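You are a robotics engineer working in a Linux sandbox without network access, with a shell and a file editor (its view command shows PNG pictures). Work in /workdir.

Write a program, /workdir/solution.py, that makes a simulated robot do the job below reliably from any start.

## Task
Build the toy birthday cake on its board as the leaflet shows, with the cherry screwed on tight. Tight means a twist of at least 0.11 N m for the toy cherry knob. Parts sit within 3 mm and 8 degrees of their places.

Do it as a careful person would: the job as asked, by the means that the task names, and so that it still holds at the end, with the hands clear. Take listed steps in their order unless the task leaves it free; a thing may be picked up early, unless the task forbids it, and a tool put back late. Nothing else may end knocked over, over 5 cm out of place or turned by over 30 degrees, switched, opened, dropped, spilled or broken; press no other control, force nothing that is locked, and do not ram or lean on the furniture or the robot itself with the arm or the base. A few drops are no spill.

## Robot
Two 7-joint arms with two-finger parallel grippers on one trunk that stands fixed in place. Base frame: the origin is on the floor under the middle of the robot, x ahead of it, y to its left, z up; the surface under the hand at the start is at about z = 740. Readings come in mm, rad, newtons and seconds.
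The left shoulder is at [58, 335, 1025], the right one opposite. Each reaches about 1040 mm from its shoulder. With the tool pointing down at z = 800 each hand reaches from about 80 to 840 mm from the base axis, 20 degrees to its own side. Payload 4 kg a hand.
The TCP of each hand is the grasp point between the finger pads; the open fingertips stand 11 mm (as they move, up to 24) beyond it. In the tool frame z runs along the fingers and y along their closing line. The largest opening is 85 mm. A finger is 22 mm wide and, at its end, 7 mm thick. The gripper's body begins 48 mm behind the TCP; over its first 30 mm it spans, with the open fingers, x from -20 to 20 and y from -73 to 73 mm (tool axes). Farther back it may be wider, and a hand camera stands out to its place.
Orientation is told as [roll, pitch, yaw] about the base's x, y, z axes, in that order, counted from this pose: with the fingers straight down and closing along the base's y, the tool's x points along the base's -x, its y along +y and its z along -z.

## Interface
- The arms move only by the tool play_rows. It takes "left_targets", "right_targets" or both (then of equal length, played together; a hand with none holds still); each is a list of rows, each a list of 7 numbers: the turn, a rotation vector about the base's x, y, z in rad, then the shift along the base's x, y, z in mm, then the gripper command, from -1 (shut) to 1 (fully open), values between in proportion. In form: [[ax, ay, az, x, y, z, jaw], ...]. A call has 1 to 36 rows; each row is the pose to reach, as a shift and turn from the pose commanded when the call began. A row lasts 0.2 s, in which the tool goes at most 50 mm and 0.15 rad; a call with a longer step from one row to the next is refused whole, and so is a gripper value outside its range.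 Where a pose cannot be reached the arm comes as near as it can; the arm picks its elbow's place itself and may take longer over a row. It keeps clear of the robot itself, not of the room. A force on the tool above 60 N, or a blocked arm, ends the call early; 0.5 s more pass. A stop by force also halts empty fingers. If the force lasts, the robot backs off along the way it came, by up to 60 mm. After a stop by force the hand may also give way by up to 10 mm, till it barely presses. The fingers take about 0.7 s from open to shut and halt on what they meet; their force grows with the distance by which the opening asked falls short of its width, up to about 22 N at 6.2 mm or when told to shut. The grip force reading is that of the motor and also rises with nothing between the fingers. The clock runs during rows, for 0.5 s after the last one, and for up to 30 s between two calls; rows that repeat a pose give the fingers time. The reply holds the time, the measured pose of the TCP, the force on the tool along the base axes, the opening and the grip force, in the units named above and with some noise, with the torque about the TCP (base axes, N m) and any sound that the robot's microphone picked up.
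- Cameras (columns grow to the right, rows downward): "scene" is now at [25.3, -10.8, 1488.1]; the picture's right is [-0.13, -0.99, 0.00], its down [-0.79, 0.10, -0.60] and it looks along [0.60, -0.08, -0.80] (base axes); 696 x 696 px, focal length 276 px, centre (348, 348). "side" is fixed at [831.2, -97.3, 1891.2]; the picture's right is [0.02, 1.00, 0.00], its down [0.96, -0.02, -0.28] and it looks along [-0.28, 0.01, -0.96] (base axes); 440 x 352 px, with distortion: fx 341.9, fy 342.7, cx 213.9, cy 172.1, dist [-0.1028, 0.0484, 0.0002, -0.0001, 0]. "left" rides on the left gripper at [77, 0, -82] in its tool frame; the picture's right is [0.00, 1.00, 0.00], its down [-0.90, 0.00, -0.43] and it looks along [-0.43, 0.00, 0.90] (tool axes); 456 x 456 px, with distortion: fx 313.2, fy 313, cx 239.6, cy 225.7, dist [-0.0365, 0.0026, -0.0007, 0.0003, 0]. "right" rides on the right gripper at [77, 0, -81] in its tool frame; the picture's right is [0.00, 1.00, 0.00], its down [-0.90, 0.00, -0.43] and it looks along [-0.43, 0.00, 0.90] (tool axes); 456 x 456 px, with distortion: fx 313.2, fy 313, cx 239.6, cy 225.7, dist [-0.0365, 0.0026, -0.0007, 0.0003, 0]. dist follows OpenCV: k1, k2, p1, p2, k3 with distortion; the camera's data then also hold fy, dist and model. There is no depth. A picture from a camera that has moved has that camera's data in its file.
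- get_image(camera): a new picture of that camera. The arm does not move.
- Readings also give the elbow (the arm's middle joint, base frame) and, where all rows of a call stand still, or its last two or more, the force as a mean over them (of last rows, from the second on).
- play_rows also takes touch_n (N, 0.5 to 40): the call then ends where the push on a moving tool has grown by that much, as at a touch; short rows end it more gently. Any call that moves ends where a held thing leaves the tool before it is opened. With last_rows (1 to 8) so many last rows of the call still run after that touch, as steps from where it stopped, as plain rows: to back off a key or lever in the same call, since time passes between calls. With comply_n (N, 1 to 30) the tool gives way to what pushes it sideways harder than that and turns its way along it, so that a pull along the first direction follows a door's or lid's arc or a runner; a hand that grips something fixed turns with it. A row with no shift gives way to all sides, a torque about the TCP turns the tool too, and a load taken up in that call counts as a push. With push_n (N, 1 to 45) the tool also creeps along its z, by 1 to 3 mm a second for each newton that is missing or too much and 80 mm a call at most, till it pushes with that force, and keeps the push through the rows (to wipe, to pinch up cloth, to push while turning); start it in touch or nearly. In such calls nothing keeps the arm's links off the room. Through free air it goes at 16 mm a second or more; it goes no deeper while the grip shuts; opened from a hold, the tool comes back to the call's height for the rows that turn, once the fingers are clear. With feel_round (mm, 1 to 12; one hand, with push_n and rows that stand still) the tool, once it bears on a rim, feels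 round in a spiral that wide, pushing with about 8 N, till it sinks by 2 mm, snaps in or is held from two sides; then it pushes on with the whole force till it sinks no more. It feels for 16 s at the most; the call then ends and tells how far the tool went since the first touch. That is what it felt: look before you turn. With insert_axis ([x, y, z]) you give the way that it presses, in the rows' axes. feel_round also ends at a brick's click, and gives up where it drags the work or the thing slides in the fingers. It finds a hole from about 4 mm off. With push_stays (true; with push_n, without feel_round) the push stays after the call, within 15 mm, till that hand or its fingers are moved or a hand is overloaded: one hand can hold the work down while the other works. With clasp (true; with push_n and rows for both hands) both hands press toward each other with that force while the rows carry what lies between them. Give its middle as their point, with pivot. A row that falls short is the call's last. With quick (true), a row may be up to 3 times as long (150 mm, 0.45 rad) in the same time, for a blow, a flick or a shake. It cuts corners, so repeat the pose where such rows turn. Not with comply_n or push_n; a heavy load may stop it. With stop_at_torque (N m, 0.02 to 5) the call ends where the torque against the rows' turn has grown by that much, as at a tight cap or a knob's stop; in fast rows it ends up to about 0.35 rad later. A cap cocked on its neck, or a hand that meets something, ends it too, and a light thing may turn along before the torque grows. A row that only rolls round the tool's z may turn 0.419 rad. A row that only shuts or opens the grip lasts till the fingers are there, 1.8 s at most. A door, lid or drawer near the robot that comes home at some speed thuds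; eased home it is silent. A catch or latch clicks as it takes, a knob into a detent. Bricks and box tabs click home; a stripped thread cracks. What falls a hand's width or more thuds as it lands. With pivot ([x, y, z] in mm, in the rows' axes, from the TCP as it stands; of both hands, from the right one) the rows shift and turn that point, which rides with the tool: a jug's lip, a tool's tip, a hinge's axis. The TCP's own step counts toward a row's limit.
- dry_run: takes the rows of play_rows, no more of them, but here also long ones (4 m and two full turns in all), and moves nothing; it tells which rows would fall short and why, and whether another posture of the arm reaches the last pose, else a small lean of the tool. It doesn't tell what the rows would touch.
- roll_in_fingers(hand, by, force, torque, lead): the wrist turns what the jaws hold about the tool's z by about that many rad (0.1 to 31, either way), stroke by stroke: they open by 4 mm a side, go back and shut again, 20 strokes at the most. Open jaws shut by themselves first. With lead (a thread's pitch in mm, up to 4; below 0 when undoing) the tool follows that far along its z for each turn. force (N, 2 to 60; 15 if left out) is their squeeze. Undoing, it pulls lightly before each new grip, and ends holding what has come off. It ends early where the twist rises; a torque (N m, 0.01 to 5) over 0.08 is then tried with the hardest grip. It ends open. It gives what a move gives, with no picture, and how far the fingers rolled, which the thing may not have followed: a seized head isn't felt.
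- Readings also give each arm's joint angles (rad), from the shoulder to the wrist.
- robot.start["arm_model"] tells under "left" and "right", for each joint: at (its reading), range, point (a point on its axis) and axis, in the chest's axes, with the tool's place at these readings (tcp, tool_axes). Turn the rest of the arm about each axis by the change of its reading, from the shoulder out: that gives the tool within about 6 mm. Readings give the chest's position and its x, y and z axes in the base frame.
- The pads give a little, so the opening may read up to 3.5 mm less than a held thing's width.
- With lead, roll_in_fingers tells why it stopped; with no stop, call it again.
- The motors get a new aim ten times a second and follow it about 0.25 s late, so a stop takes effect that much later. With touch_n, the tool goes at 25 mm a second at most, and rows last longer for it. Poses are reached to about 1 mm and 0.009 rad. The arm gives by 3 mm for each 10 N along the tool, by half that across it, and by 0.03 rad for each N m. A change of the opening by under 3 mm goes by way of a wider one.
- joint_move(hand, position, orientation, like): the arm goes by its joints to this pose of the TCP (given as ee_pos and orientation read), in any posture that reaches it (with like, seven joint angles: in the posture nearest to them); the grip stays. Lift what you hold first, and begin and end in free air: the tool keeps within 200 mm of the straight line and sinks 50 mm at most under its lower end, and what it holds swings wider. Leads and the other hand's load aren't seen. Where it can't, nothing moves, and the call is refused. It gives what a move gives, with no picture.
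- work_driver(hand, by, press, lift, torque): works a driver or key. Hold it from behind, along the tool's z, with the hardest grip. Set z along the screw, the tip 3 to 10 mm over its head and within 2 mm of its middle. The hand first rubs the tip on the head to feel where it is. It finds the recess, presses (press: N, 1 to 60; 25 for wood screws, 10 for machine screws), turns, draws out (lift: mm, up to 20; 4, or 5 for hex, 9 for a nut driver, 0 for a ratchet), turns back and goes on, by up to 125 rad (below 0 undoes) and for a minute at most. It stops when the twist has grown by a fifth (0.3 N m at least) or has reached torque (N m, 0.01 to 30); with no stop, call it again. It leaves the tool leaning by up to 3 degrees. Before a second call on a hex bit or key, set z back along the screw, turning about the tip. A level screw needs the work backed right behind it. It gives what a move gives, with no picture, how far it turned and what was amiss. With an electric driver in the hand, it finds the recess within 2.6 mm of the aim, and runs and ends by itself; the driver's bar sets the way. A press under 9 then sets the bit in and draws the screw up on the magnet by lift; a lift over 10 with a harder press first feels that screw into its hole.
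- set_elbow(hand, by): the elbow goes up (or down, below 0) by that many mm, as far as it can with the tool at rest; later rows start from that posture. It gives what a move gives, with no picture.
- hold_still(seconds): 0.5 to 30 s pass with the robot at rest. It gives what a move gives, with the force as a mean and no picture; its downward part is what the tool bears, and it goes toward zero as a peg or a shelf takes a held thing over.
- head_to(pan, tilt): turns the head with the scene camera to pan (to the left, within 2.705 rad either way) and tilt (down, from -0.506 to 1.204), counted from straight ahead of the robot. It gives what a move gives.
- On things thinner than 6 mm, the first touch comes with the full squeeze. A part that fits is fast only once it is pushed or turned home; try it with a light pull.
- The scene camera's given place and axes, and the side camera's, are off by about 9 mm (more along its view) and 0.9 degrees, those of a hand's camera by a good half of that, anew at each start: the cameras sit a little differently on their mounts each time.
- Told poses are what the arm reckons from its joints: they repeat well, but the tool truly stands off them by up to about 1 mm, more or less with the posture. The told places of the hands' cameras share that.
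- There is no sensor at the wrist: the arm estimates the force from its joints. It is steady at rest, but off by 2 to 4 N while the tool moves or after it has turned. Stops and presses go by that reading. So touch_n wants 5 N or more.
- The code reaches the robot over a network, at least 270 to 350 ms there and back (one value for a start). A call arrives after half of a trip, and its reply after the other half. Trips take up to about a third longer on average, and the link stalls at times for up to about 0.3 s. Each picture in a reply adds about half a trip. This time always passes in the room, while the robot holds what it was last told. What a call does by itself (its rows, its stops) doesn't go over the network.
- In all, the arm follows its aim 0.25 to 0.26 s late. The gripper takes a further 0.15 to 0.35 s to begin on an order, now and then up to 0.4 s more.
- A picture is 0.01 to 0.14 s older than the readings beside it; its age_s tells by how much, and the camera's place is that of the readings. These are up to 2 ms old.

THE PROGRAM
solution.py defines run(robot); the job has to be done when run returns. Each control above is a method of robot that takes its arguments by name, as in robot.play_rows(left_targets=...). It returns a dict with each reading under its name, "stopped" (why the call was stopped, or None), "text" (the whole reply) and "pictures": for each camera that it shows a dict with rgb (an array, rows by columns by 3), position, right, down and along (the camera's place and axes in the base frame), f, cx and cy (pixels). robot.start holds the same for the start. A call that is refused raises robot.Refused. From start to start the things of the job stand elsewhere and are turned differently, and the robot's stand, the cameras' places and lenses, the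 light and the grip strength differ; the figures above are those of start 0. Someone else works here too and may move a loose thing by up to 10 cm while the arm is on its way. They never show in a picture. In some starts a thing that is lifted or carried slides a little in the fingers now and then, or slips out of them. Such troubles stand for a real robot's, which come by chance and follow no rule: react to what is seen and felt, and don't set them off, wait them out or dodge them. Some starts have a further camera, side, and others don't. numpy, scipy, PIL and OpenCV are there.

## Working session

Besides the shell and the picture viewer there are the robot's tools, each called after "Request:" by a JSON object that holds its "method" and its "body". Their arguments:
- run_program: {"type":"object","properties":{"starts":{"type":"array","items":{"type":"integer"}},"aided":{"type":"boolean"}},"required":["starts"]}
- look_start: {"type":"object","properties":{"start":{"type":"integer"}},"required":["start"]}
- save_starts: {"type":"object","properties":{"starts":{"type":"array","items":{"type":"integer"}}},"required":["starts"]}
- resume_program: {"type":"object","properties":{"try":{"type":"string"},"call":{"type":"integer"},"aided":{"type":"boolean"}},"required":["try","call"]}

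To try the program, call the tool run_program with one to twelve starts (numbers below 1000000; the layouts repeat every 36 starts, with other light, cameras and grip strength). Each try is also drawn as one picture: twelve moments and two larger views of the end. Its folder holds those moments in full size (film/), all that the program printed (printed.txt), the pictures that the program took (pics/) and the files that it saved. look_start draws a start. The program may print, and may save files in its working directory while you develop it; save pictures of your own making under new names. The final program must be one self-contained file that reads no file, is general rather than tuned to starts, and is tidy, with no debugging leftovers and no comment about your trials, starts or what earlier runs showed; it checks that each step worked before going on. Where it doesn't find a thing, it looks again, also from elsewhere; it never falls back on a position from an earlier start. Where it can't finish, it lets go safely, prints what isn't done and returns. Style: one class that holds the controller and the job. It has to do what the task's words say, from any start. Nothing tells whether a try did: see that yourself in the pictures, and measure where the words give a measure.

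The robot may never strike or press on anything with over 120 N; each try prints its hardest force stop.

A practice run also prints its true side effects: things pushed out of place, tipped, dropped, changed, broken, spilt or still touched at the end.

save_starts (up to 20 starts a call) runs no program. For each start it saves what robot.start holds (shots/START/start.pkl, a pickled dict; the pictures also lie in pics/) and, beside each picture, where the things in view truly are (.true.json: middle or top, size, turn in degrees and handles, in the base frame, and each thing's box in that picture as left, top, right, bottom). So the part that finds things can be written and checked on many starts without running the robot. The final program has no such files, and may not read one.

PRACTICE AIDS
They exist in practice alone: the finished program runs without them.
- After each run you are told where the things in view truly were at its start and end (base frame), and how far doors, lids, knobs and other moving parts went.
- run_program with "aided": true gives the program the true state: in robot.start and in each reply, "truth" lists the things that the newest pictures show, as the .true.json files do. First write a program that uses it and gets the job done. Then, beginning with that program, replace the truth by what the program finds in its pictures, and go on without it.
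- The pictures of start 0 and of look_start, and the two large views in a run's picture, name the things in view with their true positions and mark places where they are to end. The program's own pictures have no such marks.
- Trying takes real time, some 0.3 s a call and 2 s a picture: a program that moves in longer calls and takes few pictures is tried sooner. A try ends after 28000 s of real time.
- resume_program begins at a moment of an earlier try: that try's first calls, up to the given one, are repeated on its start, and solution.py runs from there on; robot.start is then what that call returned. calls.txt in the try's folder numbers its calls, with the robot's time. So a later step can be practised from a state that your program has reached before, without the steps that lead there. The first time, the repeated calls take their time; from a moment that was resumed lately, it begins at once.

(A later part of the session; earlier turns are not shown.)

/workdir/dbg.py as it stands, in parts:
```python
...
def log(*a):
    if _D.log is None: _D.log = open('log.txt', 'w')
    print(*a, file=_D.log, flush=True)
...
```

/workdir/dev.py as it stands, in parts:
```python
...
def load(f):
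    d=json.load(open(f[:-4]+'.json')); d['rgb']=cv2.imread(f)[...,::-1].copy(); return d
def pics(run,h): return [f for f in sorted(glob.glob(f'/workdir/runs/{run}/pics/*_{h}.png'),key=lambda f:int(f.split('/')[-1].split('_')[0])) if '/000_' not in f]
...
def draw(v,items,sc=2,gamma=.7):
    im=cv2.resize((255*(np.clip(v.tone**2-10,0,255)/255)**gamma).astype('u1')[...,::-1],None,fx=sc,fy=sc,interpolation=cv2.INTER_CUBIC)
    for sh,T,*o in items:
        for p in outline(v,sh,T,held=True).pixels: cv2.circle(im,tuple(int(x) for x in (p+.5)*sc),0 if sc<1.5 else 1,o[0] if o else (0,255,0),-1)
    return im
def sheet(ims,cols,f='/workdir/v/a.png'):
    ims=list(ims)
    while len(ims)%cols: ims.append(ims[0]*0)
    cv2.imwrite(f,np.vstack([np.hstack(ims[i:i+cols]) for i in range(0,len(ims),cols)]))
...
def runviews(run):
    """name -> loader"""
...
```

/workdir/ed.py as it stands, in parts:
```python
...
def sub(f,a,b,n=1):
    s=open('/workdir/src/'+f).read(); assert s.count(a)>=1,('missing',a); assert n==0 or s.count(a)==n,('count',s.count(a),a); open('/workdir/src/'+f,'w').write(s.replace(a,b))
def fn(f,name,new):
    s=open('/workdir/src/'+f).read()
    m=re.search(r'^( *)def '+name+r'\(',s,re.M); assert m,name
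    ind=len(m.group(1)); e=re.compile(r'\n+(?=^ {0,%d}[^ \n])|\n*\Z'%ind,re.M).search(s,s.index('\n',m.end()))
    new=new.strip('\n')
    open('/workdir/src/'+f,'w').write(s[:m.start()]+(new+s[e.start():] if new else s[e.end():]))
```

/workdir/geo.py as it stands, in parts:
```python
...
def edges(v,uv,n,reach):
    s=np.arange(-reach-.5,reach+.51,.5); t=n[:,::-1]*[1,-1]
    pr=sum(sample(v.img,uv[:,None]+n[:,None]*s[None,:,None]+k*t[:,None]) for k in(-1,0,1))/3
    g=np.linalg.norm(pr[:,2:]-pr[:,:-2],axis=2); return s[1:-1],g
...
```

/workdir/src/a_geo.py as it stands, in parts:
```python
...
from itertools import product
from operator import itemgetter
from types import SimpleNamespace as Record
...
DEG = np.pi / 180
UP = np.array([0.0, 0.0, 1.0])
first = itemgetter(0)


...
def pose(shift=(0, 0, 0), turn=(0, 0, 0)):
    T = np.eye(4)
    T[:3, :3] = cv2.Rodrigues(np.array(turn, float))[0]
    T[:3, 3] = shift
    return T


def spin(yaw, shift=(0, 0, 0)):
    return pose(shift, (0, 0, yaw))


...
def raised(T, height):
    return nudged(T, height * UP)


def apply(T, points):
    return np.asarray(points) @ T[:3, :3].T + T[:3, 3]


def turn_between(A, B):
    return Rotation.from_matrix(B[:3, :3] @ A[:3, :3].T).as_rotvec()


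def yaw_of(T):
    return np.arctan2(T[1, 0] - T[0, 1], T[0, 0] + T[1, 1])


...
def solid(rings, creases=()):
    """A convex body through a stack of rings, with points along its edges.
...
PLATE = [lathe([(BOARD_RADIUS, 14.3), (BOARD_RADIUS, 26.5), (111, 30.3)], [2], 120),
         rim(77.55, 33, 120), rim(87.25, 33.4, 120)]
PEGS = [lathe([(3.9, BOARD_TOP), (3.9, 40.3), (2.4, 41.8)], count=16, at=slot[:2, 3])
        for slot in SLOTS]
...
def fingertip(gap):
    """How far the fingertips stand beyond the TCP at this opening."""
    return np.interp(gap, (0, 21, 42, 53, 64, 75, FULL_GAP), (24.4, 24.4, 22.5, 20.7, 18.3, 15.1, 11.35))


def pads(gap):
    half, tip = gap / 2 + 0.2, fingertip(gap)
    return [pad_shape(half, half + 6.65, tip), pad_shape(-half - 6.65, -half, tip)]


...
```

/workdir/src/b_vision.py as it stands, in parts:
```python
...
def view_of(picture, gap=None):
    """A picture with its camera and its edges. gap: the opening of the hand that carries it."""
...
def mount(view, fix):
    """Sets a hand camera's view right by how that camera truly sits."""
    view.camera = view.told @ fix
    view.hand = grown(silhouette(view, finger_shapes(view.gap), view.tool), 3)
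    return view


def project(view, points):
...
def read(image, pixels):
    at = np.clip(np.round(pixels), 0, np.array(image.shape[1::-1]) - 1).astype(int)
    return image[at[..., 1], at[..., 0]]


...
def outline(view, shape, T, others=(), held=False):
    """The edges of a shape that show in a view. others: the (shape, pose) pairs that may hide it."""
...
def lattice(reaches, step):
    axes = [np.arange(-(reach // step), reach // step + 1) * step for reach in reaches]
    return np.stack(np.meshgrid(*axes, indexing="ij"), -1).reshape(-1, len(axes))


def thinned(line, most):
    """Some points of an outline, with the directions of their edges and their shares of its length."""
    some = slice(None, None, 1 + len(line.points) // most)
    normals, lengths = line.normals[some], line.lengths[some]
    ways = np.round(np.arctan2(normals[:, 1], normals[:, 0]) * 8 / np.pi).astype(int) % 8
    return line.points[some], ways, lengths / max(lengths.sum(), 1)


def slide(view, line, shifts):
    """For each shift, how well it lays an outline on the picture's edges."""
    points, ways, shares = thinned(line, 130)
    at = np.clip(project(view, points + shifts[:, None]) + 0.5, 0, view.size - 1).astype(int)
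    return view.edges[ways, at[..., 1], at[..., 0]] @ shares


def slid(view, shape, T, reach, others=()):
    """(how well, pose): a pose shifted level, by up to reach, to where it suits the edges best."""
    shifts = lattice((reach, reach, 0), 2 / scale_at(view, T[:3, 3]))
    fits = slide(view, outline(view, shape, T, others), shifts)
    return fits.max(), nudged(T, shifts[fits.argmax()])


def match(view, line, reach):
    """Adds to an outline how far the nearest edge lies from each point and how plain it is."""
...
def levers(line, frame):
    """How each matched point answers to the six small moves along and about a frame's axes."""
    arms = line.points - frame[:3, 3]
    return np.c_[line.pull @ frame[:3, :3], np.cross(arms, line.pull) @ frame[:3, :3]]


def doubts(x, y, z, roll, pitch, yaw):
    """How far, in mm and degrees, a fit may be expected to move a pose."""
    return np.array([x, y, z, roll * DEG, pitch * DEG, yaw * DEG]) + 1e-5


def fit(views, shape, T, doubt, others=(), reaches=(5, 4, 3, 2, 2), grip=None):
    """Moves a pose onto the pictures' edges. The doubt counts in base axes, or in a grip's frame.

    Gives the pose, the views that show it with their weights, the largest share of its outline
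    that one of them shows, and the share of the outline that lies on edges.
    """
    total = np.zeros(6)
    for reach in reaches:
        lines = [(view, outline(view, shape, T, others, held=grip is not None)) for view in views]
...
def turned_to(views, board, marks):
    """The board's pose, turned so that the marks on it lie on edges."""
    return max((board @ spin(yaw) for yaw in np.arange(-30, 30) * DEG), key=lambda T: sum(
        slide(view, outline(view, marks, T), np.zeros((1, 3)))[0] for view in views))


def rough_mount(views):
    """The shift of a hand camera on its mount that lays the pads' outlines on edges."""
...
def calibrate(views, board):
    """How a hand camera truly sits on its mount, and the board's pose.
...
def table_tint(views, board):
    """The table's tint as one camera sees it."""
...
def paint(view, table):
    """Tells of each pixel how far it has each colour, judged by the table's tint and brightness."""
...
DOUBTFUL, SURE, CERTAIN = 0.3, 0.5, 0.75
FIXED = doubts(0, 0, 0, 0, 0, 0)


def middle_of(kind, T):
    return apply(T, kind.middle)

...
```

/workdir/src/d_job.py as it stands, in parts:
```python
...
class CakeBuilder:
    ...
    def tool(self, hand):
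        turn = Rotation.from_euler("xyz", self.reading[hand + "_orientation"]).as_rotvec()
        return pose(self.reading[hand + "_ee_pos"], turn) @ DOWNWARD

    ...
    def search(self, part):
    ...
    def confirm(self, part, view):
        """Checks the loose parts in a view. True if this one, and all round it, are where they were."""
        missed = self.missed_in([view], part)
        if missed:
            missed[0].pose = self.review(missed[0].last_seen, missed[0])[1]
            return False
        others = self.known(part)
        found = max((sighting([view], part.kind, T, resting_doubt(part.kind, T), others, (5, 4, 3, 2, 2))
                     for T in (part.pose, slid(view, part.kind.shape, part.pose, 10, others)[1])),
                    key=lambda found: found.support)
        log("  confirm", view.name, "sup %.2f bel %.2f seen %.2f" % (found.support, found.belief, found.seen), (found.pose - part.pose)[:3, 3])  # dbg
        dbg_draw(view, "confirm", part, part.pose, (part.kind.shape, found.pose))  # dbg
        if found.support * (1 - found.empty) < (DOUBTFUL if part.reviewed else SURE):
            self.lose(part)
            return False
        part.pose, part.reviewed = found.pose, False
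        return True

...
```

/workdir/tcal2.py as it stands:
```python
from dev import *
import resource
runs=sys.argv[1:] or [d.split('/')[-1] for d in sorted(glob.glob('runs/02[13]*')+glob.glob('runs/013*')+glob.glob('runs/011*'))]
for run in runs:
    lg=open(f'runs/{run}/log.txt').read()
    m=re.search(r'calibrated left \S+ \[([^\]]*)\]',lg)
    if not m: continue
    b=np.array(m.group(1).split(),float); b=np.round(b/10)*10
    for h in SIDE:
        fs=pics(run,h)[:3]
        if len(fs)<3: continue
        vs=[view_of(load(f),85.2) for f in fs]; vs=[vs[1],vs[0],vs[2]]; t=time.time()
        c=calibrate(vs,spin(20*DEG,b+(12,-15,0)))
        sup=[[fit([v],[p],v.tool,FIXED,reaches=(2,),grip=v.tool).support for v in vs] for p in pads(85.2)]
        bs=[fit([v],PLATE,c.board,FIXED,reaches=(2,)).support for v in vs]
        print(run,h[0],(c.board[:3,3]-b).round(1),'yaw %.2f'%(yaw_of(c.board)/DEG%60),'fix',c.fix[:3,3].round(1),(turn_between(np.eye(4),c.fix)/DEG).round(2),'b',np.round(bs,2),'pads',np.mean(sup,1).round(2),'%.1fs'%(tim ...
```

```bash
cd /workdir && cat > t.py <<'EOF'
from dev import *
ims=[]
for run,h in (('023_start18','left'),('023_start27','left'),('011_start13','right'),('023_start19','left')):
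    lg=open(f'runs/{run}/log.txt').read()
    b=np.round(np.array(re.search(r'calibrated left \S+ \[([^\]]*)\]',lg).group(1).split(),float)/10)*10
    vs=[view_of(load(f),85.2) for f in pics(run,h)[:3]]; vs=[vs[1],vs[0],vs[2]]
    r=rough_mount(vs); print(run,r[:3,3])
    mean=Record(**{**vars(vs[0]),'tone':np.mean([v.tone for v in vs],0)})
    mount(mean,r); ims.append(draw(mean,[(pads(85.2),mean.tool)],2,.5)[440:])
    c=calibrate(vs,spin(20*DEG,b+(12,-15,0)))
    mount(mean,c.fix); ims.append(draw(mean,[(pads(85.2),mean.tool)],2,.5)[440:])
sheet(ims,2)
EOF
OMP_NUM_THREADS=1 python3 t.py
```

```text
023_start18 [  1.9   0.1 -11.8]
023_start27 [ 2.3 -1.4  2.8]
011_start13 [-0.5  4.1  0.6]
023_start19 [ 0.  -0.5 16.9]
```

View /workdir/v/a.png

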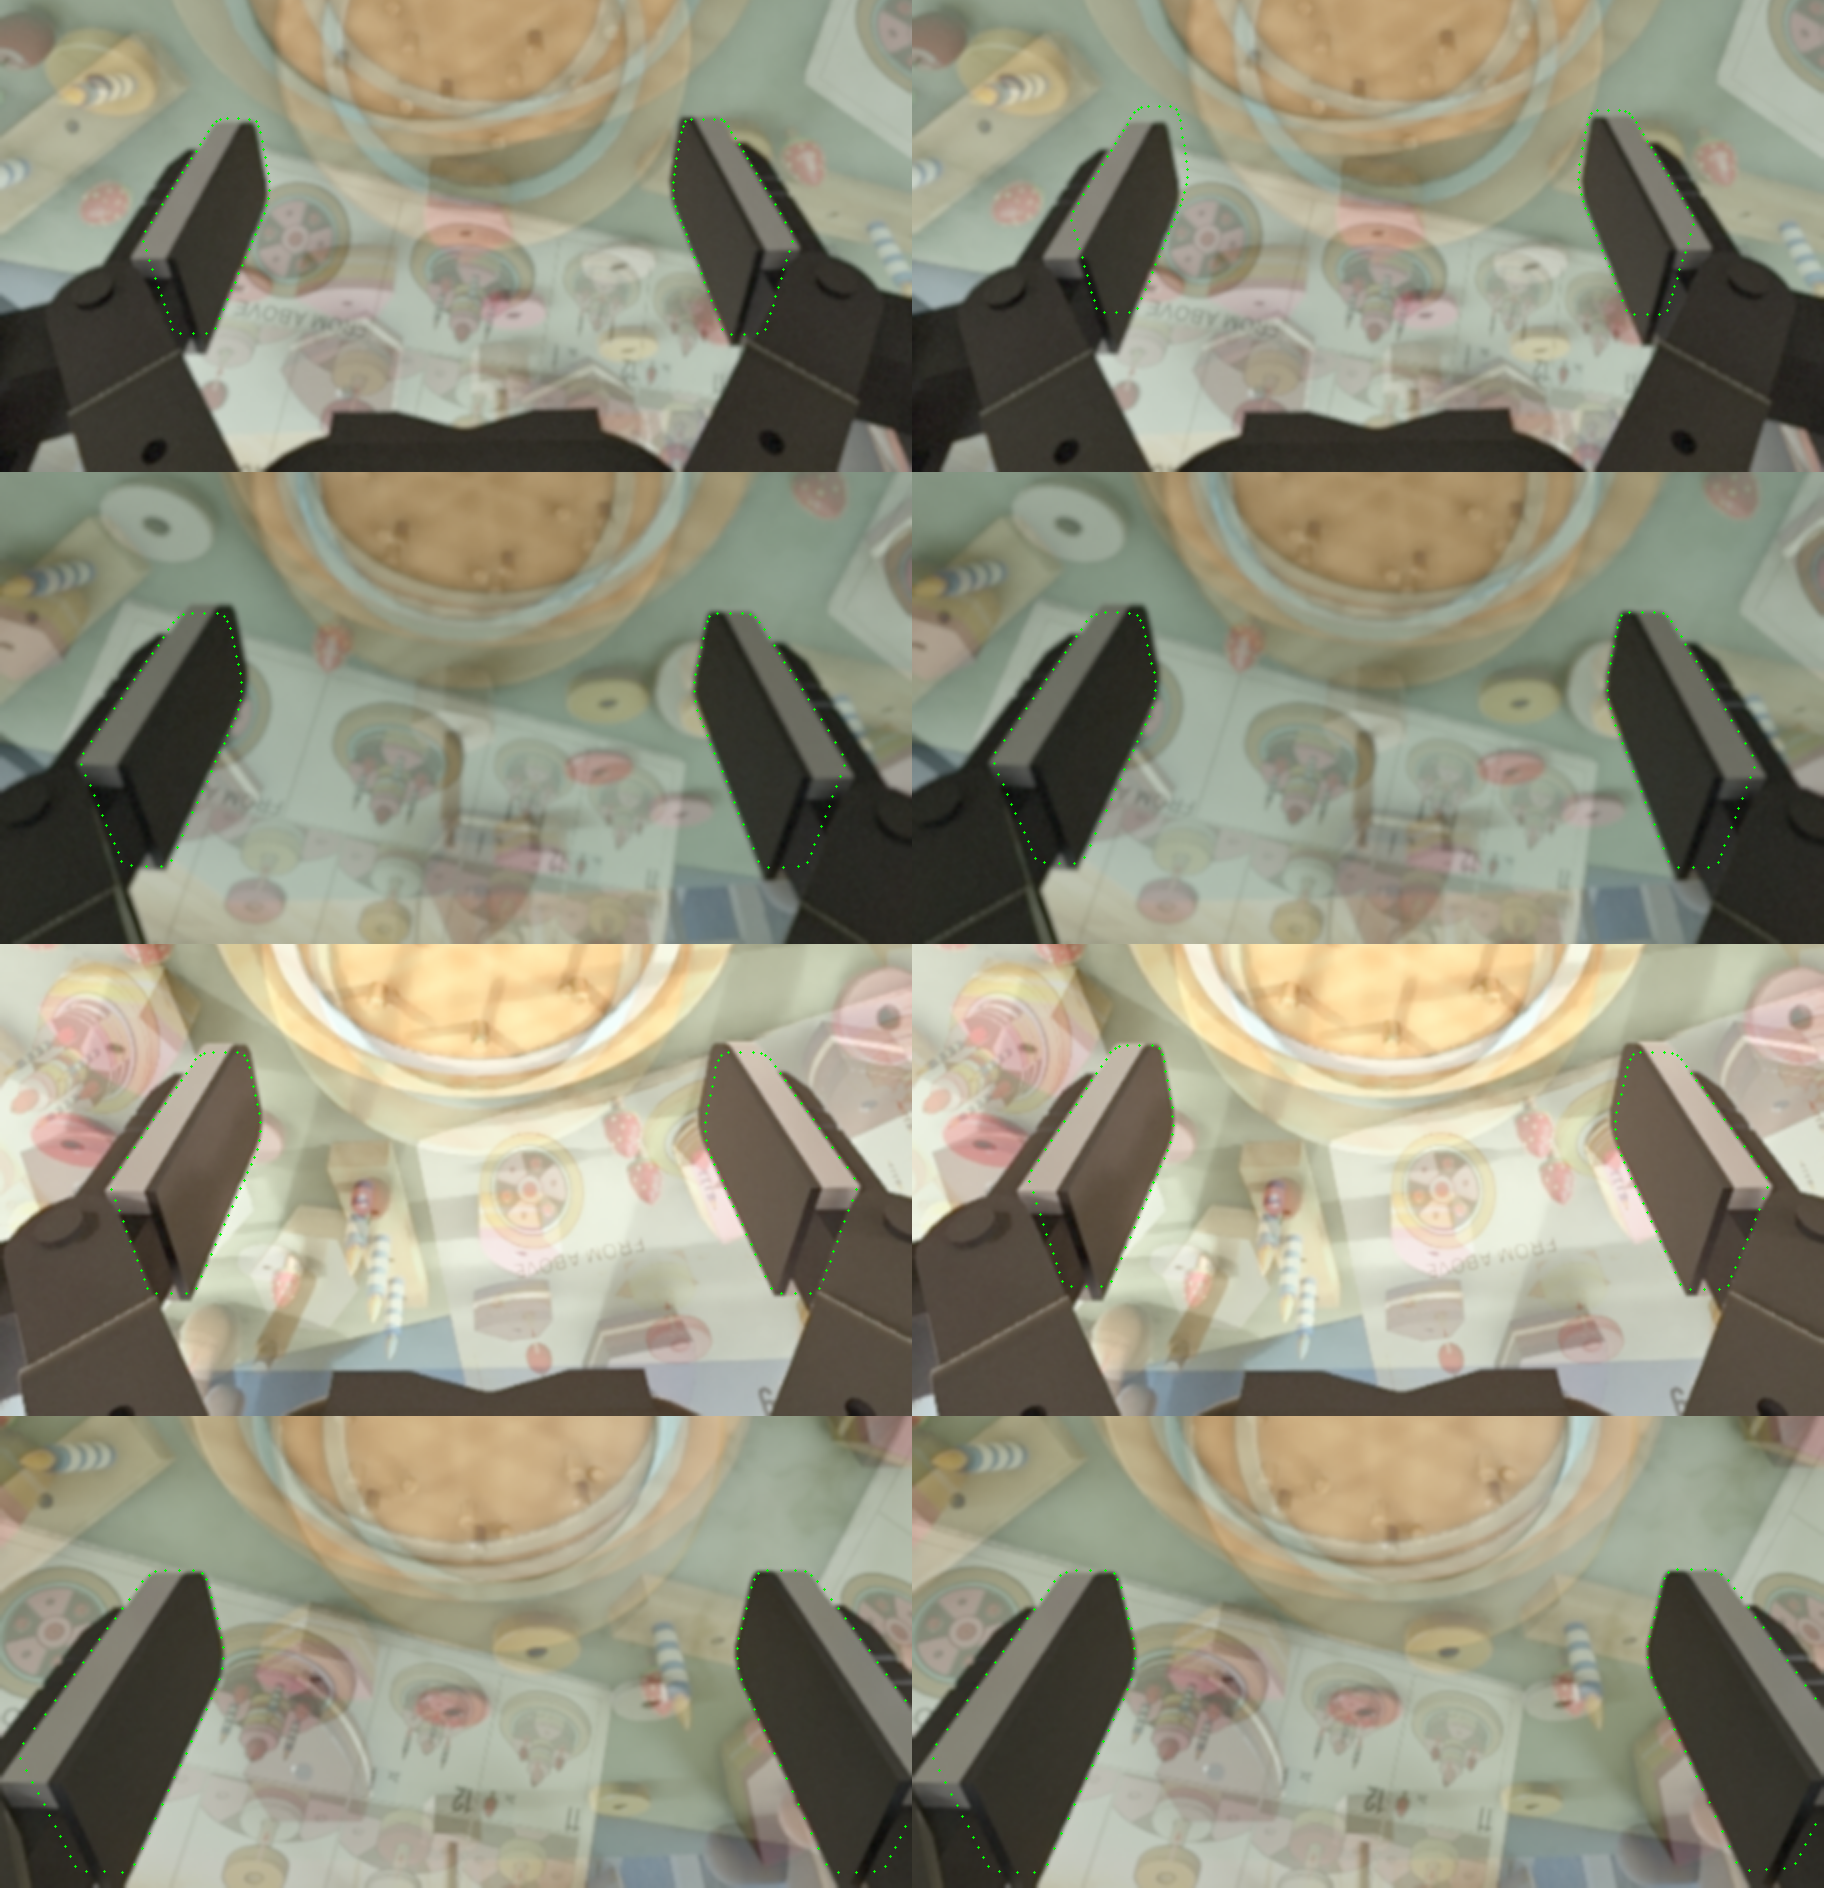

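```bash
cd /workdir && cat ed.py && cp -r src old/src_023 && cat > e1.py <<'EOF'
from ed import *
V='src/b_vision.py'
fn(V,'slide','''def slide(view, line, shifts):
    """For each shift, how well it lays an outline on the picture's edges."""
    points, ways, shares = thinned(line, 130)
    fits = []
    for some in np.array_split(shifts, 1 + len(shifts) // 500):
        at = np.clip(project(view, points + some[:, None]) + 0.5, 0, view.size - 1).astype(int)
        fits.append(view.edges[ways, at[..., 1], at[..., 0]] @ shares)
    return np.concatenate(fits)
''')
fn(V,'calibrate','''def traced(view, shape, guesses, grip=None):
    """A shape's outline, matched to the picture from the best of some guessed poses."""
    T = max((fit([view], shape, T, doubts(2, 2, 2, 1, 1, 1), reaches=(4, 3, 2, 2), grip=grip)
             for T in guesses), key=support_of).pose
    line = match(view, outline(view, shape, T, held=grip is not None), 2)
    line.own = apply(inv(T), line.points)
    return line


def calibrate(views, board):
    """How a hand camera truly sits on its mount, and the board's pose.

    The views show the board and the open fingers, the first of them from straight above.
    """
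    fix = rough_mount(views)
    wobbles = [pose((x, 0, 0), (0, 0, roll * DEG)) for x, roll in lattice((1, 1), 1)]
    fingers = [traced(mount(view, fix), pads(view.gap), view.tool @ wobbles, view.tool) for view in views]
    for reach, heights in ((50, (0,)), (8, range(-12, 13, 2))):
        _, board = max((slid(views[0], PLATE, raised(board, z), reach) for z in heights), key=first)
    shape = PLATE
    for turn in range(7):
        if turn == 3:
            shape, board = PLATE + PEGS, turned_to(views, board, PEGS)
        stiffness = np.diag(np.r_[doubts(5, 5, 5, 0, 0, 2), doubts(4, 4, 4, 2, 2, 2)] ** -2)
        push = np.zeros(12)
        for view, pad_line in zip(views, fingers):
            board_line = traced(view, shape, [slid(view, PLATE, board, 20 - 2 * turn)[1]])
            for line, T in ((board_line, board), (pad_line, view.tool)):
                offsets = line.pixels - project(view, apply(T, line.own))
                J = np.c_[levers(line, board) * (line is board_line), -levers(line, view.camera)]
                stiffness += J.T * line.weights @ J
                push += J.T @ (line.weights * (line.misses + (offsets * line.normals).sum(1)))
        step = np.linalg.solve(stiffness, push)
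        board, fix = board @ pose(step[:3], step[3:6]), fix @ pose(step[6:9], step[9:])
        views = [mount(view, fix) for view in views]
        if VERBOSE: print(turn, board[:3, 3], fix[:3, 3], turn_between(np.eye(4), fix) / DEG)  # dbg
    checks = [fit([view], PLATE, board, FIXED, reaches=(2,)) for view in views]
    checks += [fit([view], pads(view.gap), view.tool, FIXED, reaches=(2,), grip=view.tool) for view in views]
    return Record(fix=fix, board=board, support=min(map(support_of, checks)))
''')
sub(V,'FIXED = doubts(0, 0, 0, 0, 0, 0)\n','',1)
sub(V,'''def fit(views, shape''','''FIXED = doubts(0, 0, 0, 0, 0, 0)
VERBOSE = False  # dbg


def fit(views, shape''',1)
sub('src/a_geo.py','from operator import itemgetter','from operator import attrgetter, itemgetter',1)
sub('src/a_geo.py','first = itemgetter(0)\n','first, support_of = itemgetter(0), attrgetter("support")\n',1)
EOF
python3 e1.py && sed -i 's/key=lambda found: found.support/key=support_of/' src/*.py && cat > t.py <<'EOF'
import dev
from dev import *
dev.VERBOSE=True
for run,h in (('023_start18','left'),('023_start27','left'),('011_start13','right'),('021_start7','left')):
    lg=open(f'runs/{run}/log.txt').read()
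    b=np.round(np.array(re.search(r'calibrated left \S+ \[([^\]]*)\]',lg).group(1).split(),float)/10)*10
    vs=[view_of(load(f),85.2) for f in pics(run,h)[:3]]; vs=[vs[1],vs[0],vs[2]]
    print(run); c=calibrate(vs,spin(20*DEG,b+(12,-15,0))); print(c.support,yaw_of(c.board)/DEG)
EOF
OMP_NUM_THREADS=1 python3 t.py;  OMP_NUM_THREADS=1 timeout 500 python3 tcal2.py > v/cal_b.txt; python3 - <<'EOF'
import re,numpy as np
for a,b in zip(open('/workdir/v/cal_a.txt'),open('/workdir/v/cal_b.txt')):
    x,y=(np.array(re.findall(r'-?\d+\.\d*',l),float)[:15] for l in (a,b))
    d=abs(x-y)
    if d[:3].max()>.25 or d[3]>.15 or d[4:7].max()>.35 or y[10:15].min()<.6: print(a.strip()); print(b.strip())
print(b)
EOF
```

```text
import re
def sub(f,a,b,n=1):
    s=open('/workdir/src/'+f).read(); assert s.count(a)>=1,('missing',a); assert n==0 or s.count(a)==n,('count',s.count(a),a); open('/workdir/src/'+f,'w').write(s.replace(a,b))
def fn(f,name,new):
    s=open('/workdir/src/'+f).read()
    m=re.search(r'^( *)def '+name+r'\(',s,re.M); assert m,name
    ind=len(m.group(1)); e=re.compile(r'\n+(?=^ {0,%d}[^ \n])|\n*\Z'%ind,re.M).search(s,s.index('\n',m.end()))
    new=new.strip('\n')
    open('/workdir/src/'+f,'w').write(s[:m.start()]+(new+s[e.start():] if new else s[e.end():]))
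023_start18 [  1.9   0.1 -11.8]
023_start27 [ 2.3 -1.4  2.8]
011_start13 [-0.5  4.1  0.6]
023_start19 [ 0.  -0.5 16.9]
023_start18 l [ 0.5 -1.7 -0.3] yaw 31.66 fix [ -0.9   1.6 -16.1] [ 0.06  0.98 -0.65] b [0.72 0.7  0.63] pads [0.58 0.39] 2.6s 566
023_start18 l [ 0.5 -1.7 -0.3] yaw 31.66 fix [ -0.9   1.6 -16.1] [ 0.06  0.98 -0.65] b [0.72 0.7  0.63] pads [0.58 0.39] 2.4s 561
023_start27 l [-0.2 -0.4 -0.4] yaw 29.44 fix [ 4.3 -2.3  2.9] [-0.52 -0.9   0.25] b [0.62 0.76 0.6 ] pads [0.78 0.54] 2.6s 566
023_start27 l [-0.2 -0.4 -0.4] yaw 29.44 fix [ 4.3 -2.3  2.9] [-0.52 -0.9   0.25] b [0.62 0.76 0.6 ] pads [0.78 0.54] 2.1s 568
023_start29 r [0.3 0.4 0.7] yaw 29.88 fix [-3.9 -1.4  6.5] [-0.27 -0.1   0.12] b [0.67 0.72 0.65] pads [0.75 0.78] 2.0s 568
Traceback (most recent call last):
  File "/workdir/e1.py", line 3, in <module>
    fn(V,'slide','''def slide(view, line, shifts):
    ~~^^^^^^^^^^^^^^^^^^^^^^^^^^^^^^^^^^^^^^^^^^^^
  File "/workdir/ed.py", line 5, in fn
    s=open('/workdir/src/'+f).read()
      ~~~~^^^^^^^^^^^^^^^^^^^
FileNotFoundError: [Errno 2] No such file or directory: '/workdir/src/src/b_vision.py'
```

```bash
cd /workdir && sed -i "s#'src/#'#g" e1.py && cat >> e1.py <<'EOF'
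sub(V,"view.edges = ndimage.gaussian_filter(along, (0, 1, 1))","view.edges = ndimage.gaussian_filter(255 * along + 0.5, (0, 1, 1)).astype(np.uint8)")
sub(V,'view.edges * np.where(drawn, np.float32(0.25), 1)','np.where(drawn, view.edges // 4, view.edges)')
sub(V,"balanced = view.rgb * np.exp(0.3 * (table[0] - table[1]) * np.array([-1, 0, 1]))","balanced = view.rgb * np.exp(0.3 * (table[0] - table[1]) * np.float32([-1, 0, 1]))")
EOF
python3 e1.py && sed -i 's/key=lambda found: found.support/key=support_of/' src/*.py && cat > t.py <<'EOF'
import dev
from dev import *
dev.VERBOSE=True
for run,h in (('023_start18','left'),('023_start27','left'),('011_start13','right'),('021_start7','left')):
    lg=open(f'runs/{run}/log.txt').read()
    b=np.round(np.array(re.search(r'calibrated left \S+ \[([^\]]*)\]',lg).group(1).split(),float)/10)*10
    vs=[view_of(load(f),85.2) for f in pics(run,h)[:3]]; vs=[vs[1],vs[0],vs[2]]
    print(run); c=calibrate(vs,spin(20*DEG,b+(12,-15,0))); print(c.support,yaw_of(c.board)/DEG)
v=paint(vs[0],table_tint(vs,c.board)); print({k:a.dtype for k,a in v.colours.items()},v.rgb.dtype,v.tone.dtype)
EOF
cat > cmpcal.py <<'EOF'
import re,numpy as np
for a,b in zip(open('/workdir/v/cal_a.txt'),open('/workdir/v/cal_b.txt')):
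    x,y=(np.array(re.findall(r'-?\d+\.\d*',l),float)[:15] for l in (a,b))
    d=abs(x-y)
    if d[:3].max()>.25 or d[3]>.15 or d[4:7].max()>.35 or y[10:15].min()<.6: print(a.strip()); print(b.strip())
print(b)
EOF
OMP_NUM_THREADS=1 python3 t.py &&  OMP_NUM_THREADS=1 timeout 500 python3 tcal2.py > v/cal_b.txt; python3 cmpcal.py
```

```text
023_start18
0 [ 621.14 -101.37  737.35] [  1.55  -0.18 -13.25] [-0.07  0.48  0.53]
1 [ 621.23 -101.36  737.45] [  1.39  -0.18 -13.4 ] [-0.06  0.52  0.46]
2 [ 621.3  -101.28  737.48] [  1.48  -0.19 -13.47] [-0.05  0.5   0.51]
3 [ 621.28 -101.2   737.6 ] [  1.54  -0.21 -13.55] [-0.06  0.48  0.54]
4 [ 621.17 -101.44  737.46] [  1.31  -0.2  -13.35] [-0.07  0.54  0.43]
5 [ 621.22 -101.28  737.56] [  1.45  -0.21 -13.48] [-0.07  0.5   0.49]
6 [ 621.17 -101.45  737.45] [  1.29  -0.2  -13.34] [-0.07  0.54  0.42]
0.5150548006715584 30.776283707034224
023_start27
0 [ 619.76 -100.44  739.46] [ 4.46 -2.39  3.09] [-0.53 -0.92  0.32]
1 [ 619.86 -100.38  739.42] [ 4.6  -2.38  3.1 ] [-0.53 -0.95  0.39]
2 [ 619.87 -100.38  739.42] [ 4.6  -2.38  3.1 ] [-0.53 -0.95  0.39]
3 [ 619.84 -100.39  739.43] [ 4.59 -2.38  3.09] [-0.53 -0.95  0.38]
4 [ 619.85 -100.39  739.42] [ 4.58 -2.38  3.09] [-0.53 -0.95  0.38]
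5 [ 619.85 -100.39  739.43] [ 4.59 -2.38  3.09] [-0.53 -0.95  0.38]
6 [ 619.85 -100.39  739.42] [ 4.59 -2.38  3.09] [-0.53 -0.95  0.38]
0.5861472914008635 29.32767012369383
011_start13
0 [669.83  -0.18 738.54] [-3.09  3.56  0.39] [-0.49  1.02 -0.68]
1 [669.94  -0.18 738.46] [-3.18  3.59  0.36] [-0.48  1.03 -0.73]
2 [669.96  -0.18 738.45] [-3.19  3.6   0.35] [-0.47  1.03 -0.74]
3 [669.97  -0.17 738.45] [-3.18  3.6   0.34] [-0.47  1.03 -0.73]
4 [669.97  -0.17 738.45] [-3.18  3.6   0.34] [-0.47  1.03 -0.73]
5 [669.97  -0.17 738.45] [-3.18  3.6   0.34] [-0.47  1.03 -0.73]
6 [669.97  -0.17 738.45] [-3.18  3.6   0.34] [-0.47  1.03 -0.73]
0.6643861247430579 30.95200698140301
021_start7
0 [618.78 -98.46 743.2 ] [ 0.23  5.05 -0.48] [-0.66  0.52 -0.79]
1 [618.89 -98.51 742.22] [ 0.53  5.21 -0.67] [-0.6   0.5  -0.51]
2 [618.92 -98.46 742.24] [ 0.59  5.22 -0.71] [-0.59  0.49 -0.47]
3 [618.95 -98.47 742.21] [ 0.62  5.22 -0.7 ] [-0.59  0.48 -0.46]
4 [618.95 -98.48 742.21] [ 0.62  5.22 -0.7 ] [-0.59  0.48 -0.46]
5 [618.95 -98.47 742.21] [ 0.62  5.22 -0.7 ] [-0.59  0.48 -0.46]
6 [618.95 -98.47 742.21] [ 0.63  5.22 -0.7 ] [-0.59  0.48 -0.46]
0.5967571861963215 31.037365965845854
{'red': dtype('float32'), 'pink': dtype('float32'), 'blue': dtype('bool'), 'yellow': dtype('bool'), 'white': dtype('bool'), 'brown': dtype('bool'), 'table': dtype('bool')} float32 float32
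011_start13 r [-0.  -0.2 -1.4] yaw 31.12 fix [-3.5  3.8  0.1] [-0.45  1.1  -0.89] b [0.82 0.67 0.71] pads [0.68 0.79] 2.3s 566
011_start13 r [-0.  -0.2 -1.6] yaw 30.95 fix [-3.2  3.6  0.3] [-0.47  1.03 -0.73] b [0.81 0.66 0.71] pads [0.7  0.78] 1.7s 187
021_start16 r [-0.2 -0.3 -0.3] yaw 29.92 fix [-4.5 -0.  17. ] [ 0.25  0.43 -0.29] b [0.83 0.78 0.76] pads [0.91 0.8 ] 2.6s 566
021_start16 r [-0.4 -0.4  1. ] yaw 30.24 fix [-4.9  1.  15.6] [ 0.32  0.52 -0.51] b [0.78 0.76 0.73] pads [0.68 0.64] 2.2s 187
021_start7 l [-0.6  1.5  0.1] yaw 30.64 fix [1.3 3.6 1.7] [-0.69  0.32 -0.13] b [0.87 0.82 0.78] pads [0.8  0.72] 2.6s 566
021_start7 l [-1.   1.5  2.2] yaw 31.04 fix [ 0.6  5.2 -0.7] [-0.59  0.48 -0.46] b [0.78 0.73 0.7 ] pads [0.59 0.61] 2.0s 187
023_start18 l [ 0.5 -1.7 -0.3] yaw 31.66 fix [ -0.9   1.6 -16.1] [ 0.06  0.98 -0.65] b [0.72 0.7  0.63] pads [0.58 0.39] 2.6s 566
023_start18 l [ 1.2 -1.5 -2.6] yaw 30.78 fix [  1.3  -0.2 -13.3] [-0.07  0.54  0.42] b [0.59 0.56 0.53] pads [0.64 0.46] 2.3s 187
023_start21 l [-0.3  0.8 -0.3] yaw 30.15 fix [ 9.2 -2.4  2.3] [ 0.54  0.28 -0.18] b [0.88 0.83 0.8 ] pads [0.79 0.8 ] 2.6s 566
023_start21 l [-0.3  0.8 -0.6] yaw 30.19 fix [ 9.1 -2.6  2.6] [ 0.54  0.29 -0.19] b [0.89 0.83 0.8 ] pads [0.79 0.78] 1.9s 187
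023_start25 l [-0.   0.4  0.5] yaw 30.35 fix [ 3.5  4.9 -1.1] [0.09 0.03 0.19] b [0.78 0.79 0.73] pads [0.79 0.77] 2.7s 566
023_start25 l [-0.   0.3  0.2] yaw 30.37 fix [ 3.5  4.7 -0.7] [0.08 0.04 0.17] b [0.77 0.78 0.72] pads [0.79 0.79] 2.0s 187
023_start27 l [-0.2 -0.4 -0.4] yaw 29.44 fix [ 4.3 -2.3  2.9] [-0.52 -0.9   0.25] b [0.62 0.76 0.6 ] pads [0.78 0.54] 2.6s 566
023_start27 l [-0.1 -0.4 -0.6] yaw 29.33 fix [ 4.6 -2.4  3.1] [-0.53 -0.95  0.38] b [0.62 0.75 0.59] pads [0.78 0.56] 1.9s 187
023_start29 r [0.3 0.4 0.7] yaw 29.90 fix [-4.  -1.4  6.5] [-0.27 -0.1   0.11] b [0.67 0.71 0.65] pads [0.75 0.78] 1.9s 187
```

```bash
cd /workdir && cat > t.py <<'EOF'
from dev import *
ims=[]
for run,h in (('023_start18','left'),('023_start27','left'),('021_start7','left'),('021_start16','left')):
    vs=[view_of(load(f),85.2) for f in pics(run,h)[:3]]; vs=[vs[1],vs[0],vs[2]]
    r=rough_mount(vs); print(run,r[:3,3], vs[0].focal, vs[0].centre, vs[0].lens)
    for v in vs:
        mount(v,r)
        fs=[fit([v],pads(85.2),v.tool@pose((x,0,0),(0,0,roll*DEG)),doubts(2,2,2,1,1,1),reaches=(4,3,2,2),grip=v.tool) for x,roll in lattice((1,1),1)]
        f=max(fs,key=support_of); print('  ',np.round([f.support for f in fs],2),(inv(v.tool)@f.pose)[:3,3],turn_between(np.eye(4),inv(v.tool)@f.pose)/DEG)
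    im=draw(v,[(pads(85.2),f.pose)],4,.5)[1000:1750]
    ims.append(np.hstack([im[:,50:600],im[:,1300:1800]]))
sheet(ims,2)
EOF
OMP_NUM_THREADS=1 python3 t.py
```

```text
023_start18 [  1.9   0.1 -11.8] [313.2 313. ] [239.6 225.7] [-0.0365, 0.0026, -0.0007, 0.0003, 0]
   [0.81 0.81 0.77 0.81 0.79 0.79 0.79 0.79 0.78] [-0.04 -0.42 -0.13] [ 0.54 -0.05 -0.64]
   [0.83 0.82 0.78 0.83 0.83 0.82 0.82 0.81 0.78] [-0.1  -0.4  -0.05] [ 0.76  0.13 -0.42]
   [0.83 0.82 0.8  0.82 0.82 0.81 0.81 0.82 0.8 ] [-0.05 -0.45 -0.22] [ 0.73 -0.14 -0.51]
023_start27 [ 2.3 -1.4  2.8] [313.2 313. ] [239.6 225.7] [-0.0365, 0.0026, -0.0007, 0.0003, 0]
   [0.67 0.72 0.72 0.71 0.72 0.72 0.71 0.72 0.49] [ 0.08 -0.36 -0.32] [-0.49  0.18 -0.97]
   [0.65 0.7  0.69 0.7  0.7  0.7  0.68 0.66 0.58] [-0.01 -0.33 -0.16] [-0.2   0.61 -0.66]
   [0.55 0.75 0.73 0.75 0.75 0.73 0.76 0.69 0.68] [ 0.2  -0.42 -0.16] [-0.26  0.39 -0.82]
021_start7 [ 2.   6.2 -2.6] [313.2 313. ] [239.6 225.7] [-0.0365, 0.0026, -0.0007, 0.0003, 0]
   [0.5  0.64 0.66 0.61 0.63 0.66 0.61 0.62 0.64] [ 0.51  0.25 -0.67] [0.21 0.62 0.79]
   [0.53 0.69 0.7  0.67 0.69 0.71 0.65 0.71 0.72] [ 0.49  0.38 -0.58] [0.28 0.58 1.02]
   [0.52 0.64 0.51 0.64 0.65 0.64 0.63 0.65 0.65] [ 0.49  0.1  -0.41] [0.03 0.42 0.33]
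021_start16 [ 5.1 -7.9  3.7] [313.2 313. ] [239.6 225.7] [-0.0365, 0.0026, -0.0007, 0.0003, 0]
   [0.81 0.81 0.81 0.81 0.81 0.8  0.81 0.8  0.8 ] [ 0.03  0.07 -0.26] [-0.17  0.15 -0.07]
   [0.8  0.81 0.81 0.8  0.81 0.81 0.78 0.8  0.8 ] [-0.01  0.15 -0.1 ] [-0.01  0.2   0.26]
   [0.81 0.81 0.81 0.81 0.81 0.81 0.81 0.81 0.81] [ 0.06  0.19 -0.09] [-0.04  0.32  0.18]
```

View /workdir/v/a.png

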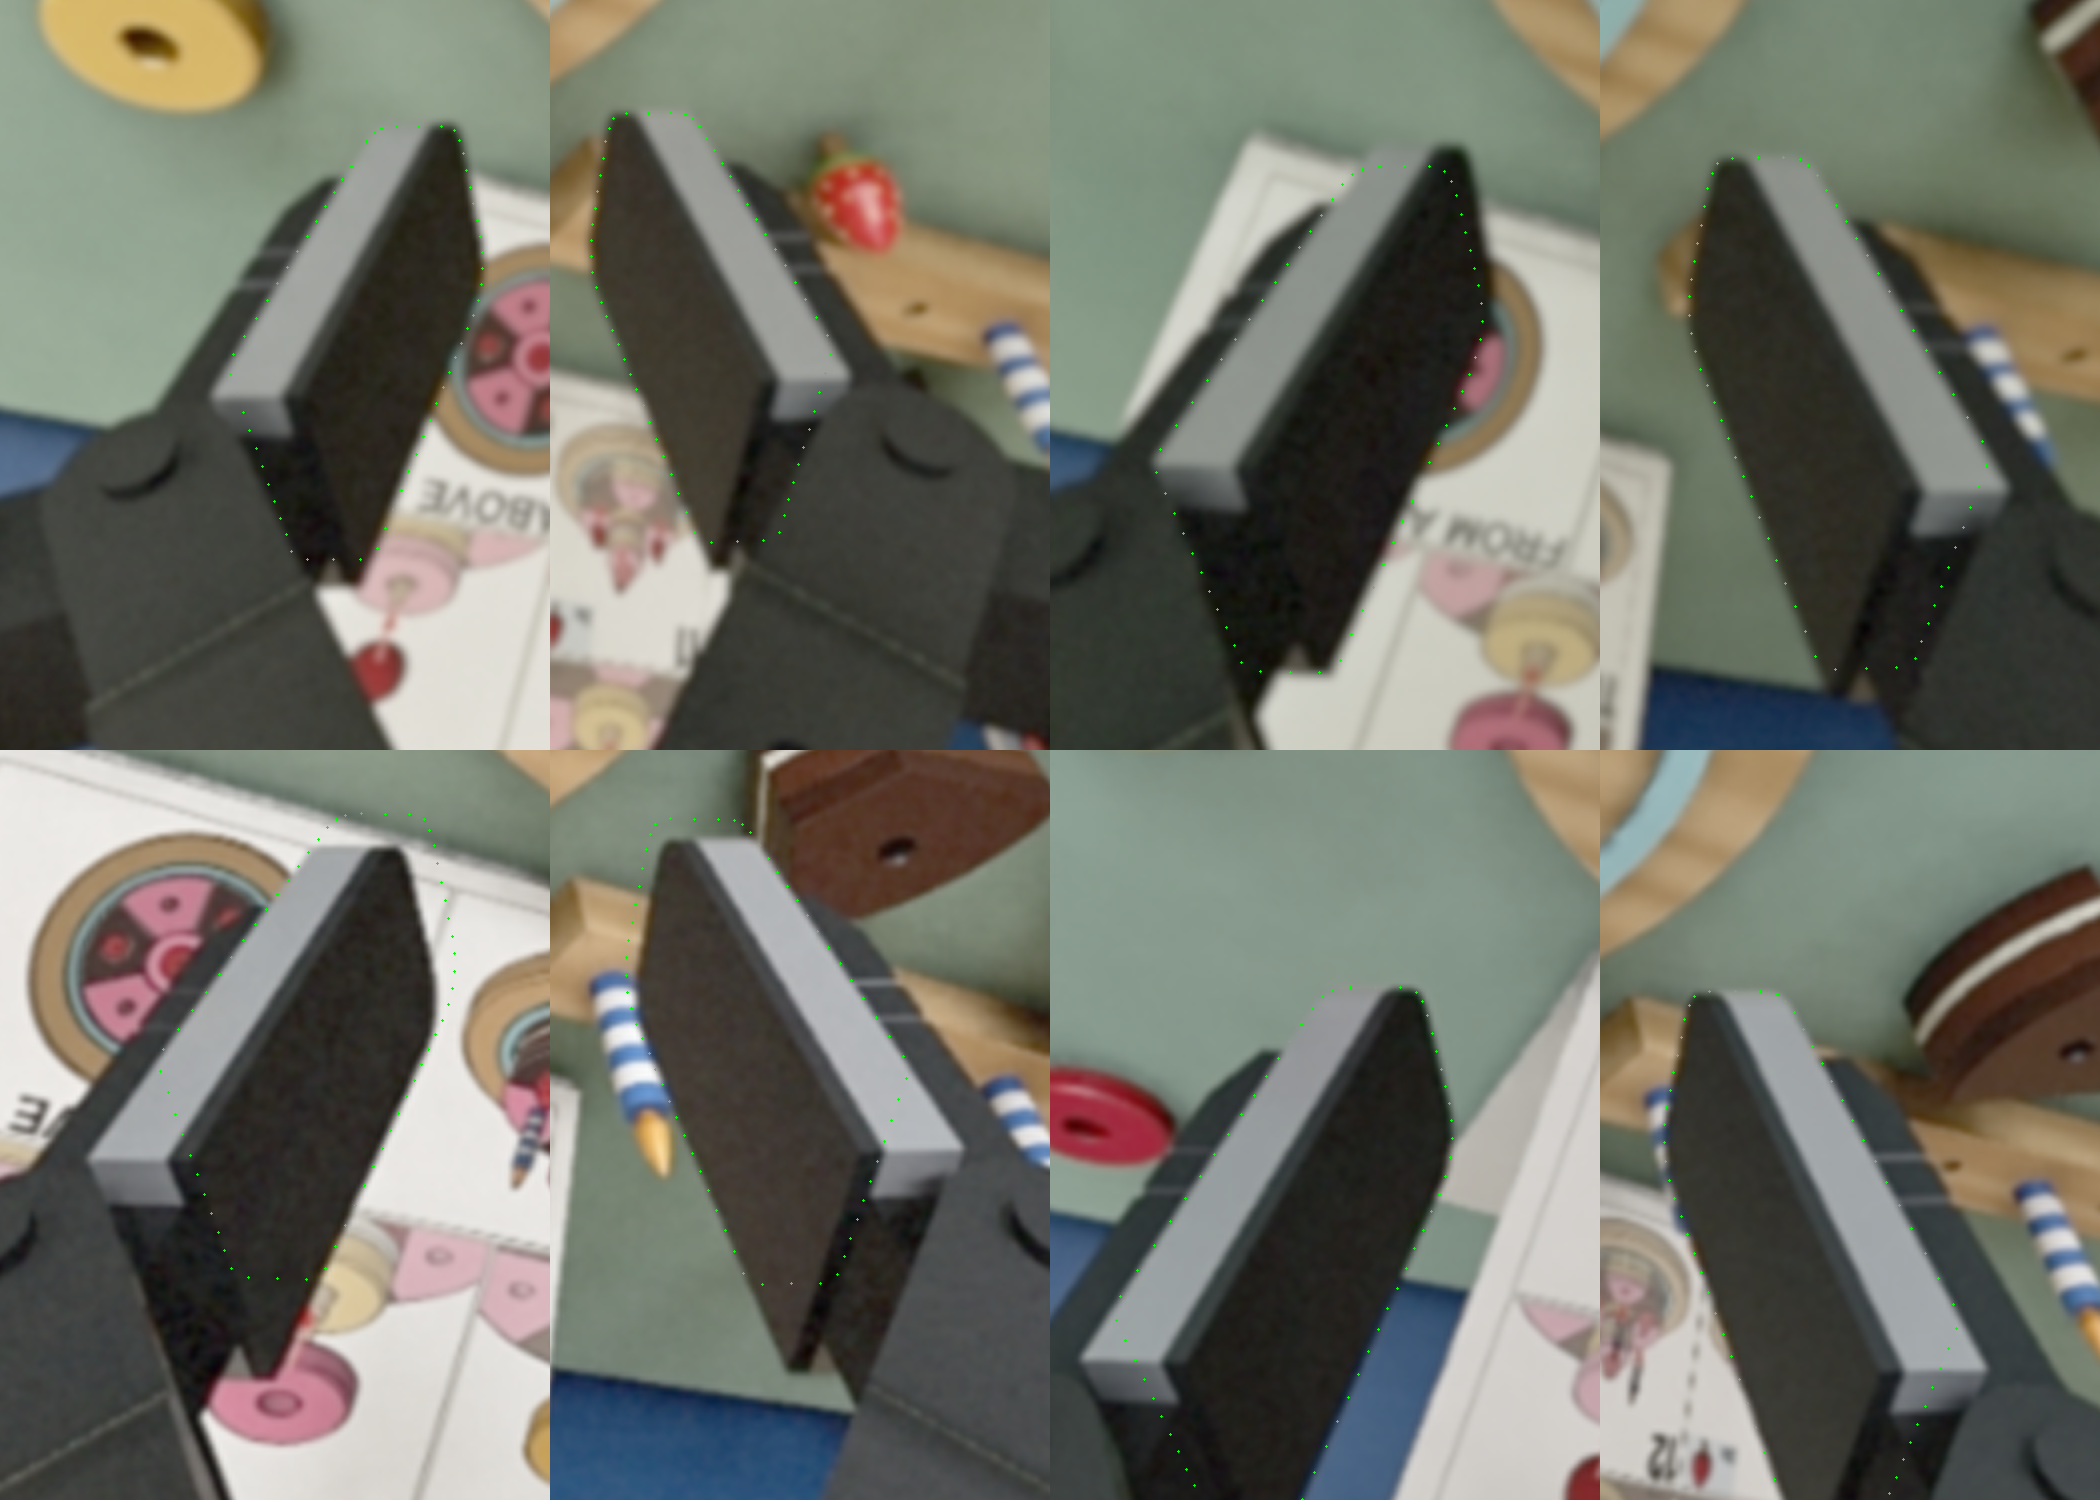

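```bash
cd /workdir && grep -n "pads(\|pad_shape" src/*.py | cut -c1-120; cat > t.py <<'EOF'
from dev import *
def pads2(gap,L=35.7,rub=1.3,out=6.65,w=11):
    inner, tip = gap / 2 + 0.2, fingertip(gap)
    profile = [(w, tip - L), (w, tip - 4.6), (9.65, tip - 1.35), (6.4, tip)]
    face = [(x, inner, z) for x, z in profile] + [(-x, inner, z) for x, z in profile[::-1]]
    edge = [(x, inner + out, z) for x, z in profile[:3]] + [(x, inner + rub, z) for x, z in profile[2::-1]]
    return [solid([np.multiply(ring, (1, side, 1))[::side]], [0]) for ring in (face, edge) for side in (1, -1)]
acc={}
ims=[]
for run in ('021_start10','021_start11','021_start12','021_start8','021_start9','023_start17','023_start23','023_start24','023_start26'):
    get,st=runviews(run)
    for n in (1,2,3,9,10,11):
        v=get(n); line=match(v,outline(v,pads2(85.2),v.tool,held=True),3)
        P=apply(inv(v.tool),line.points); pull=line.pull@v.tool[:3,:3]; tip=fingertip(85.2)
        for p,m,g,pl in zip(P,line.misses,pull,line.plain):
            y=abs(p[1])-42.8; s=np.sign(p[1])
            if y<.01: k=('inner', 'back' if p[2]<tip-35.6 else 'tip' if p[2]>tip-.01 else 'top' if p[0]>10.99 else 'bottom' if p[0]<-10.99 else 'round%+d'%np.sign(p[0]))
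            elif y>6.64: k=('outer','long' if p[0]>10.99 else 'round')
            elif y<1.31: k=('rubber','long' if p[0]>10.99 else 'round')
            else: k=('grey','back' if p[2]<0 else 'tip')
            ax=2 if k[1] in('back','tip') else 1
            acc.setdefault(k,[]).append((m/g[ax]*(s if ax==1 else 1),pl,m*np.sign(g[ax])*(s if ax==1 else 1)))
    if len(ims)<2:
        im=draw(v,[(pads2(85.2),v.tool)],4,.5)[1000:1750]; ims.append(np.hstack([im[:,50:600],im[:,1300:1800]]))
for k,a in sorted(acc.items()):
    a=np.array(a); print(k,len(a),'mm',np.percentile(a[:,0],[25,50,75]),'px %.2f plain %.2f'%(np.median(a[:,2]),a[:,1].mean()))
sheet(ims,2)
EOF
OMP_NUM_THREADS=1 python3 t.py
```

```text
src/a_geo.py:145:def pad_shape(inner, outer, tip):
src/a_geo.py:299:def pads(gap):
src/a_geo.py:301:    return [pad_shape(half, half + 6.65, tip), pad_shape(-half - 6.65, -half, tip)]
src/b_vision.py:231:            line = outline(view, pads(view.gap), view.tool, held=True)
src/b_vision.py:253:    fingers = [traced(mount(view, fix), pads(view.gap), view.tool @ wobbles, view.tool) for view in 
src/b_vision.py:274:    checks += [fit([view], pads(view.gap), view.tool, FIXED, reaches=(2,), grip=view.tool) for view 
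('grey', 'back') 315 mm [-0.45 -0.08  0.28] px -0.27 plain 0.15
('grey', 'tip') 324 mm [-0.46 -0.28 -0.09] px -0.48 plain 0.96
('inner', 'back') 1185 mm [-0.26  0.05  0.37] px 0.13 plain 0.35
('inner', 'bottom') 1728 mm [0.   0.05 0.12] px 0.14 plain 0.99
('inner', 'round+1') 432 mm [-0.16  0.04  0.55] px 0.08 plain 0.98
('inner', 'round-1') 432 mm [-0.09 -0.02  0.03] px -0.06 plain 0.99
('inner', 'tip') 648 mm [-0.1   0.05  0.18] px 0.06 plain 0.99
('inner', 'top') 1728 mm [-0.18 -0.09 -0.01] px -0.26 plain 0.71
('outer', 'long') 1713 mm [-0.11 -0.04  0.02] px -0.10 plain 0.98
('outer', 'round') 216 mm [-0.21 -0.05  0.18] px -0.07 plain 0.91
('rubber', 'long') 1728 mm [-0.01  0.07  0.15] px 0.19 plain 0.99
('rubber', 'round') 216 mm [0.01 0.2  0.36] px 0.29 plain 0.99
```

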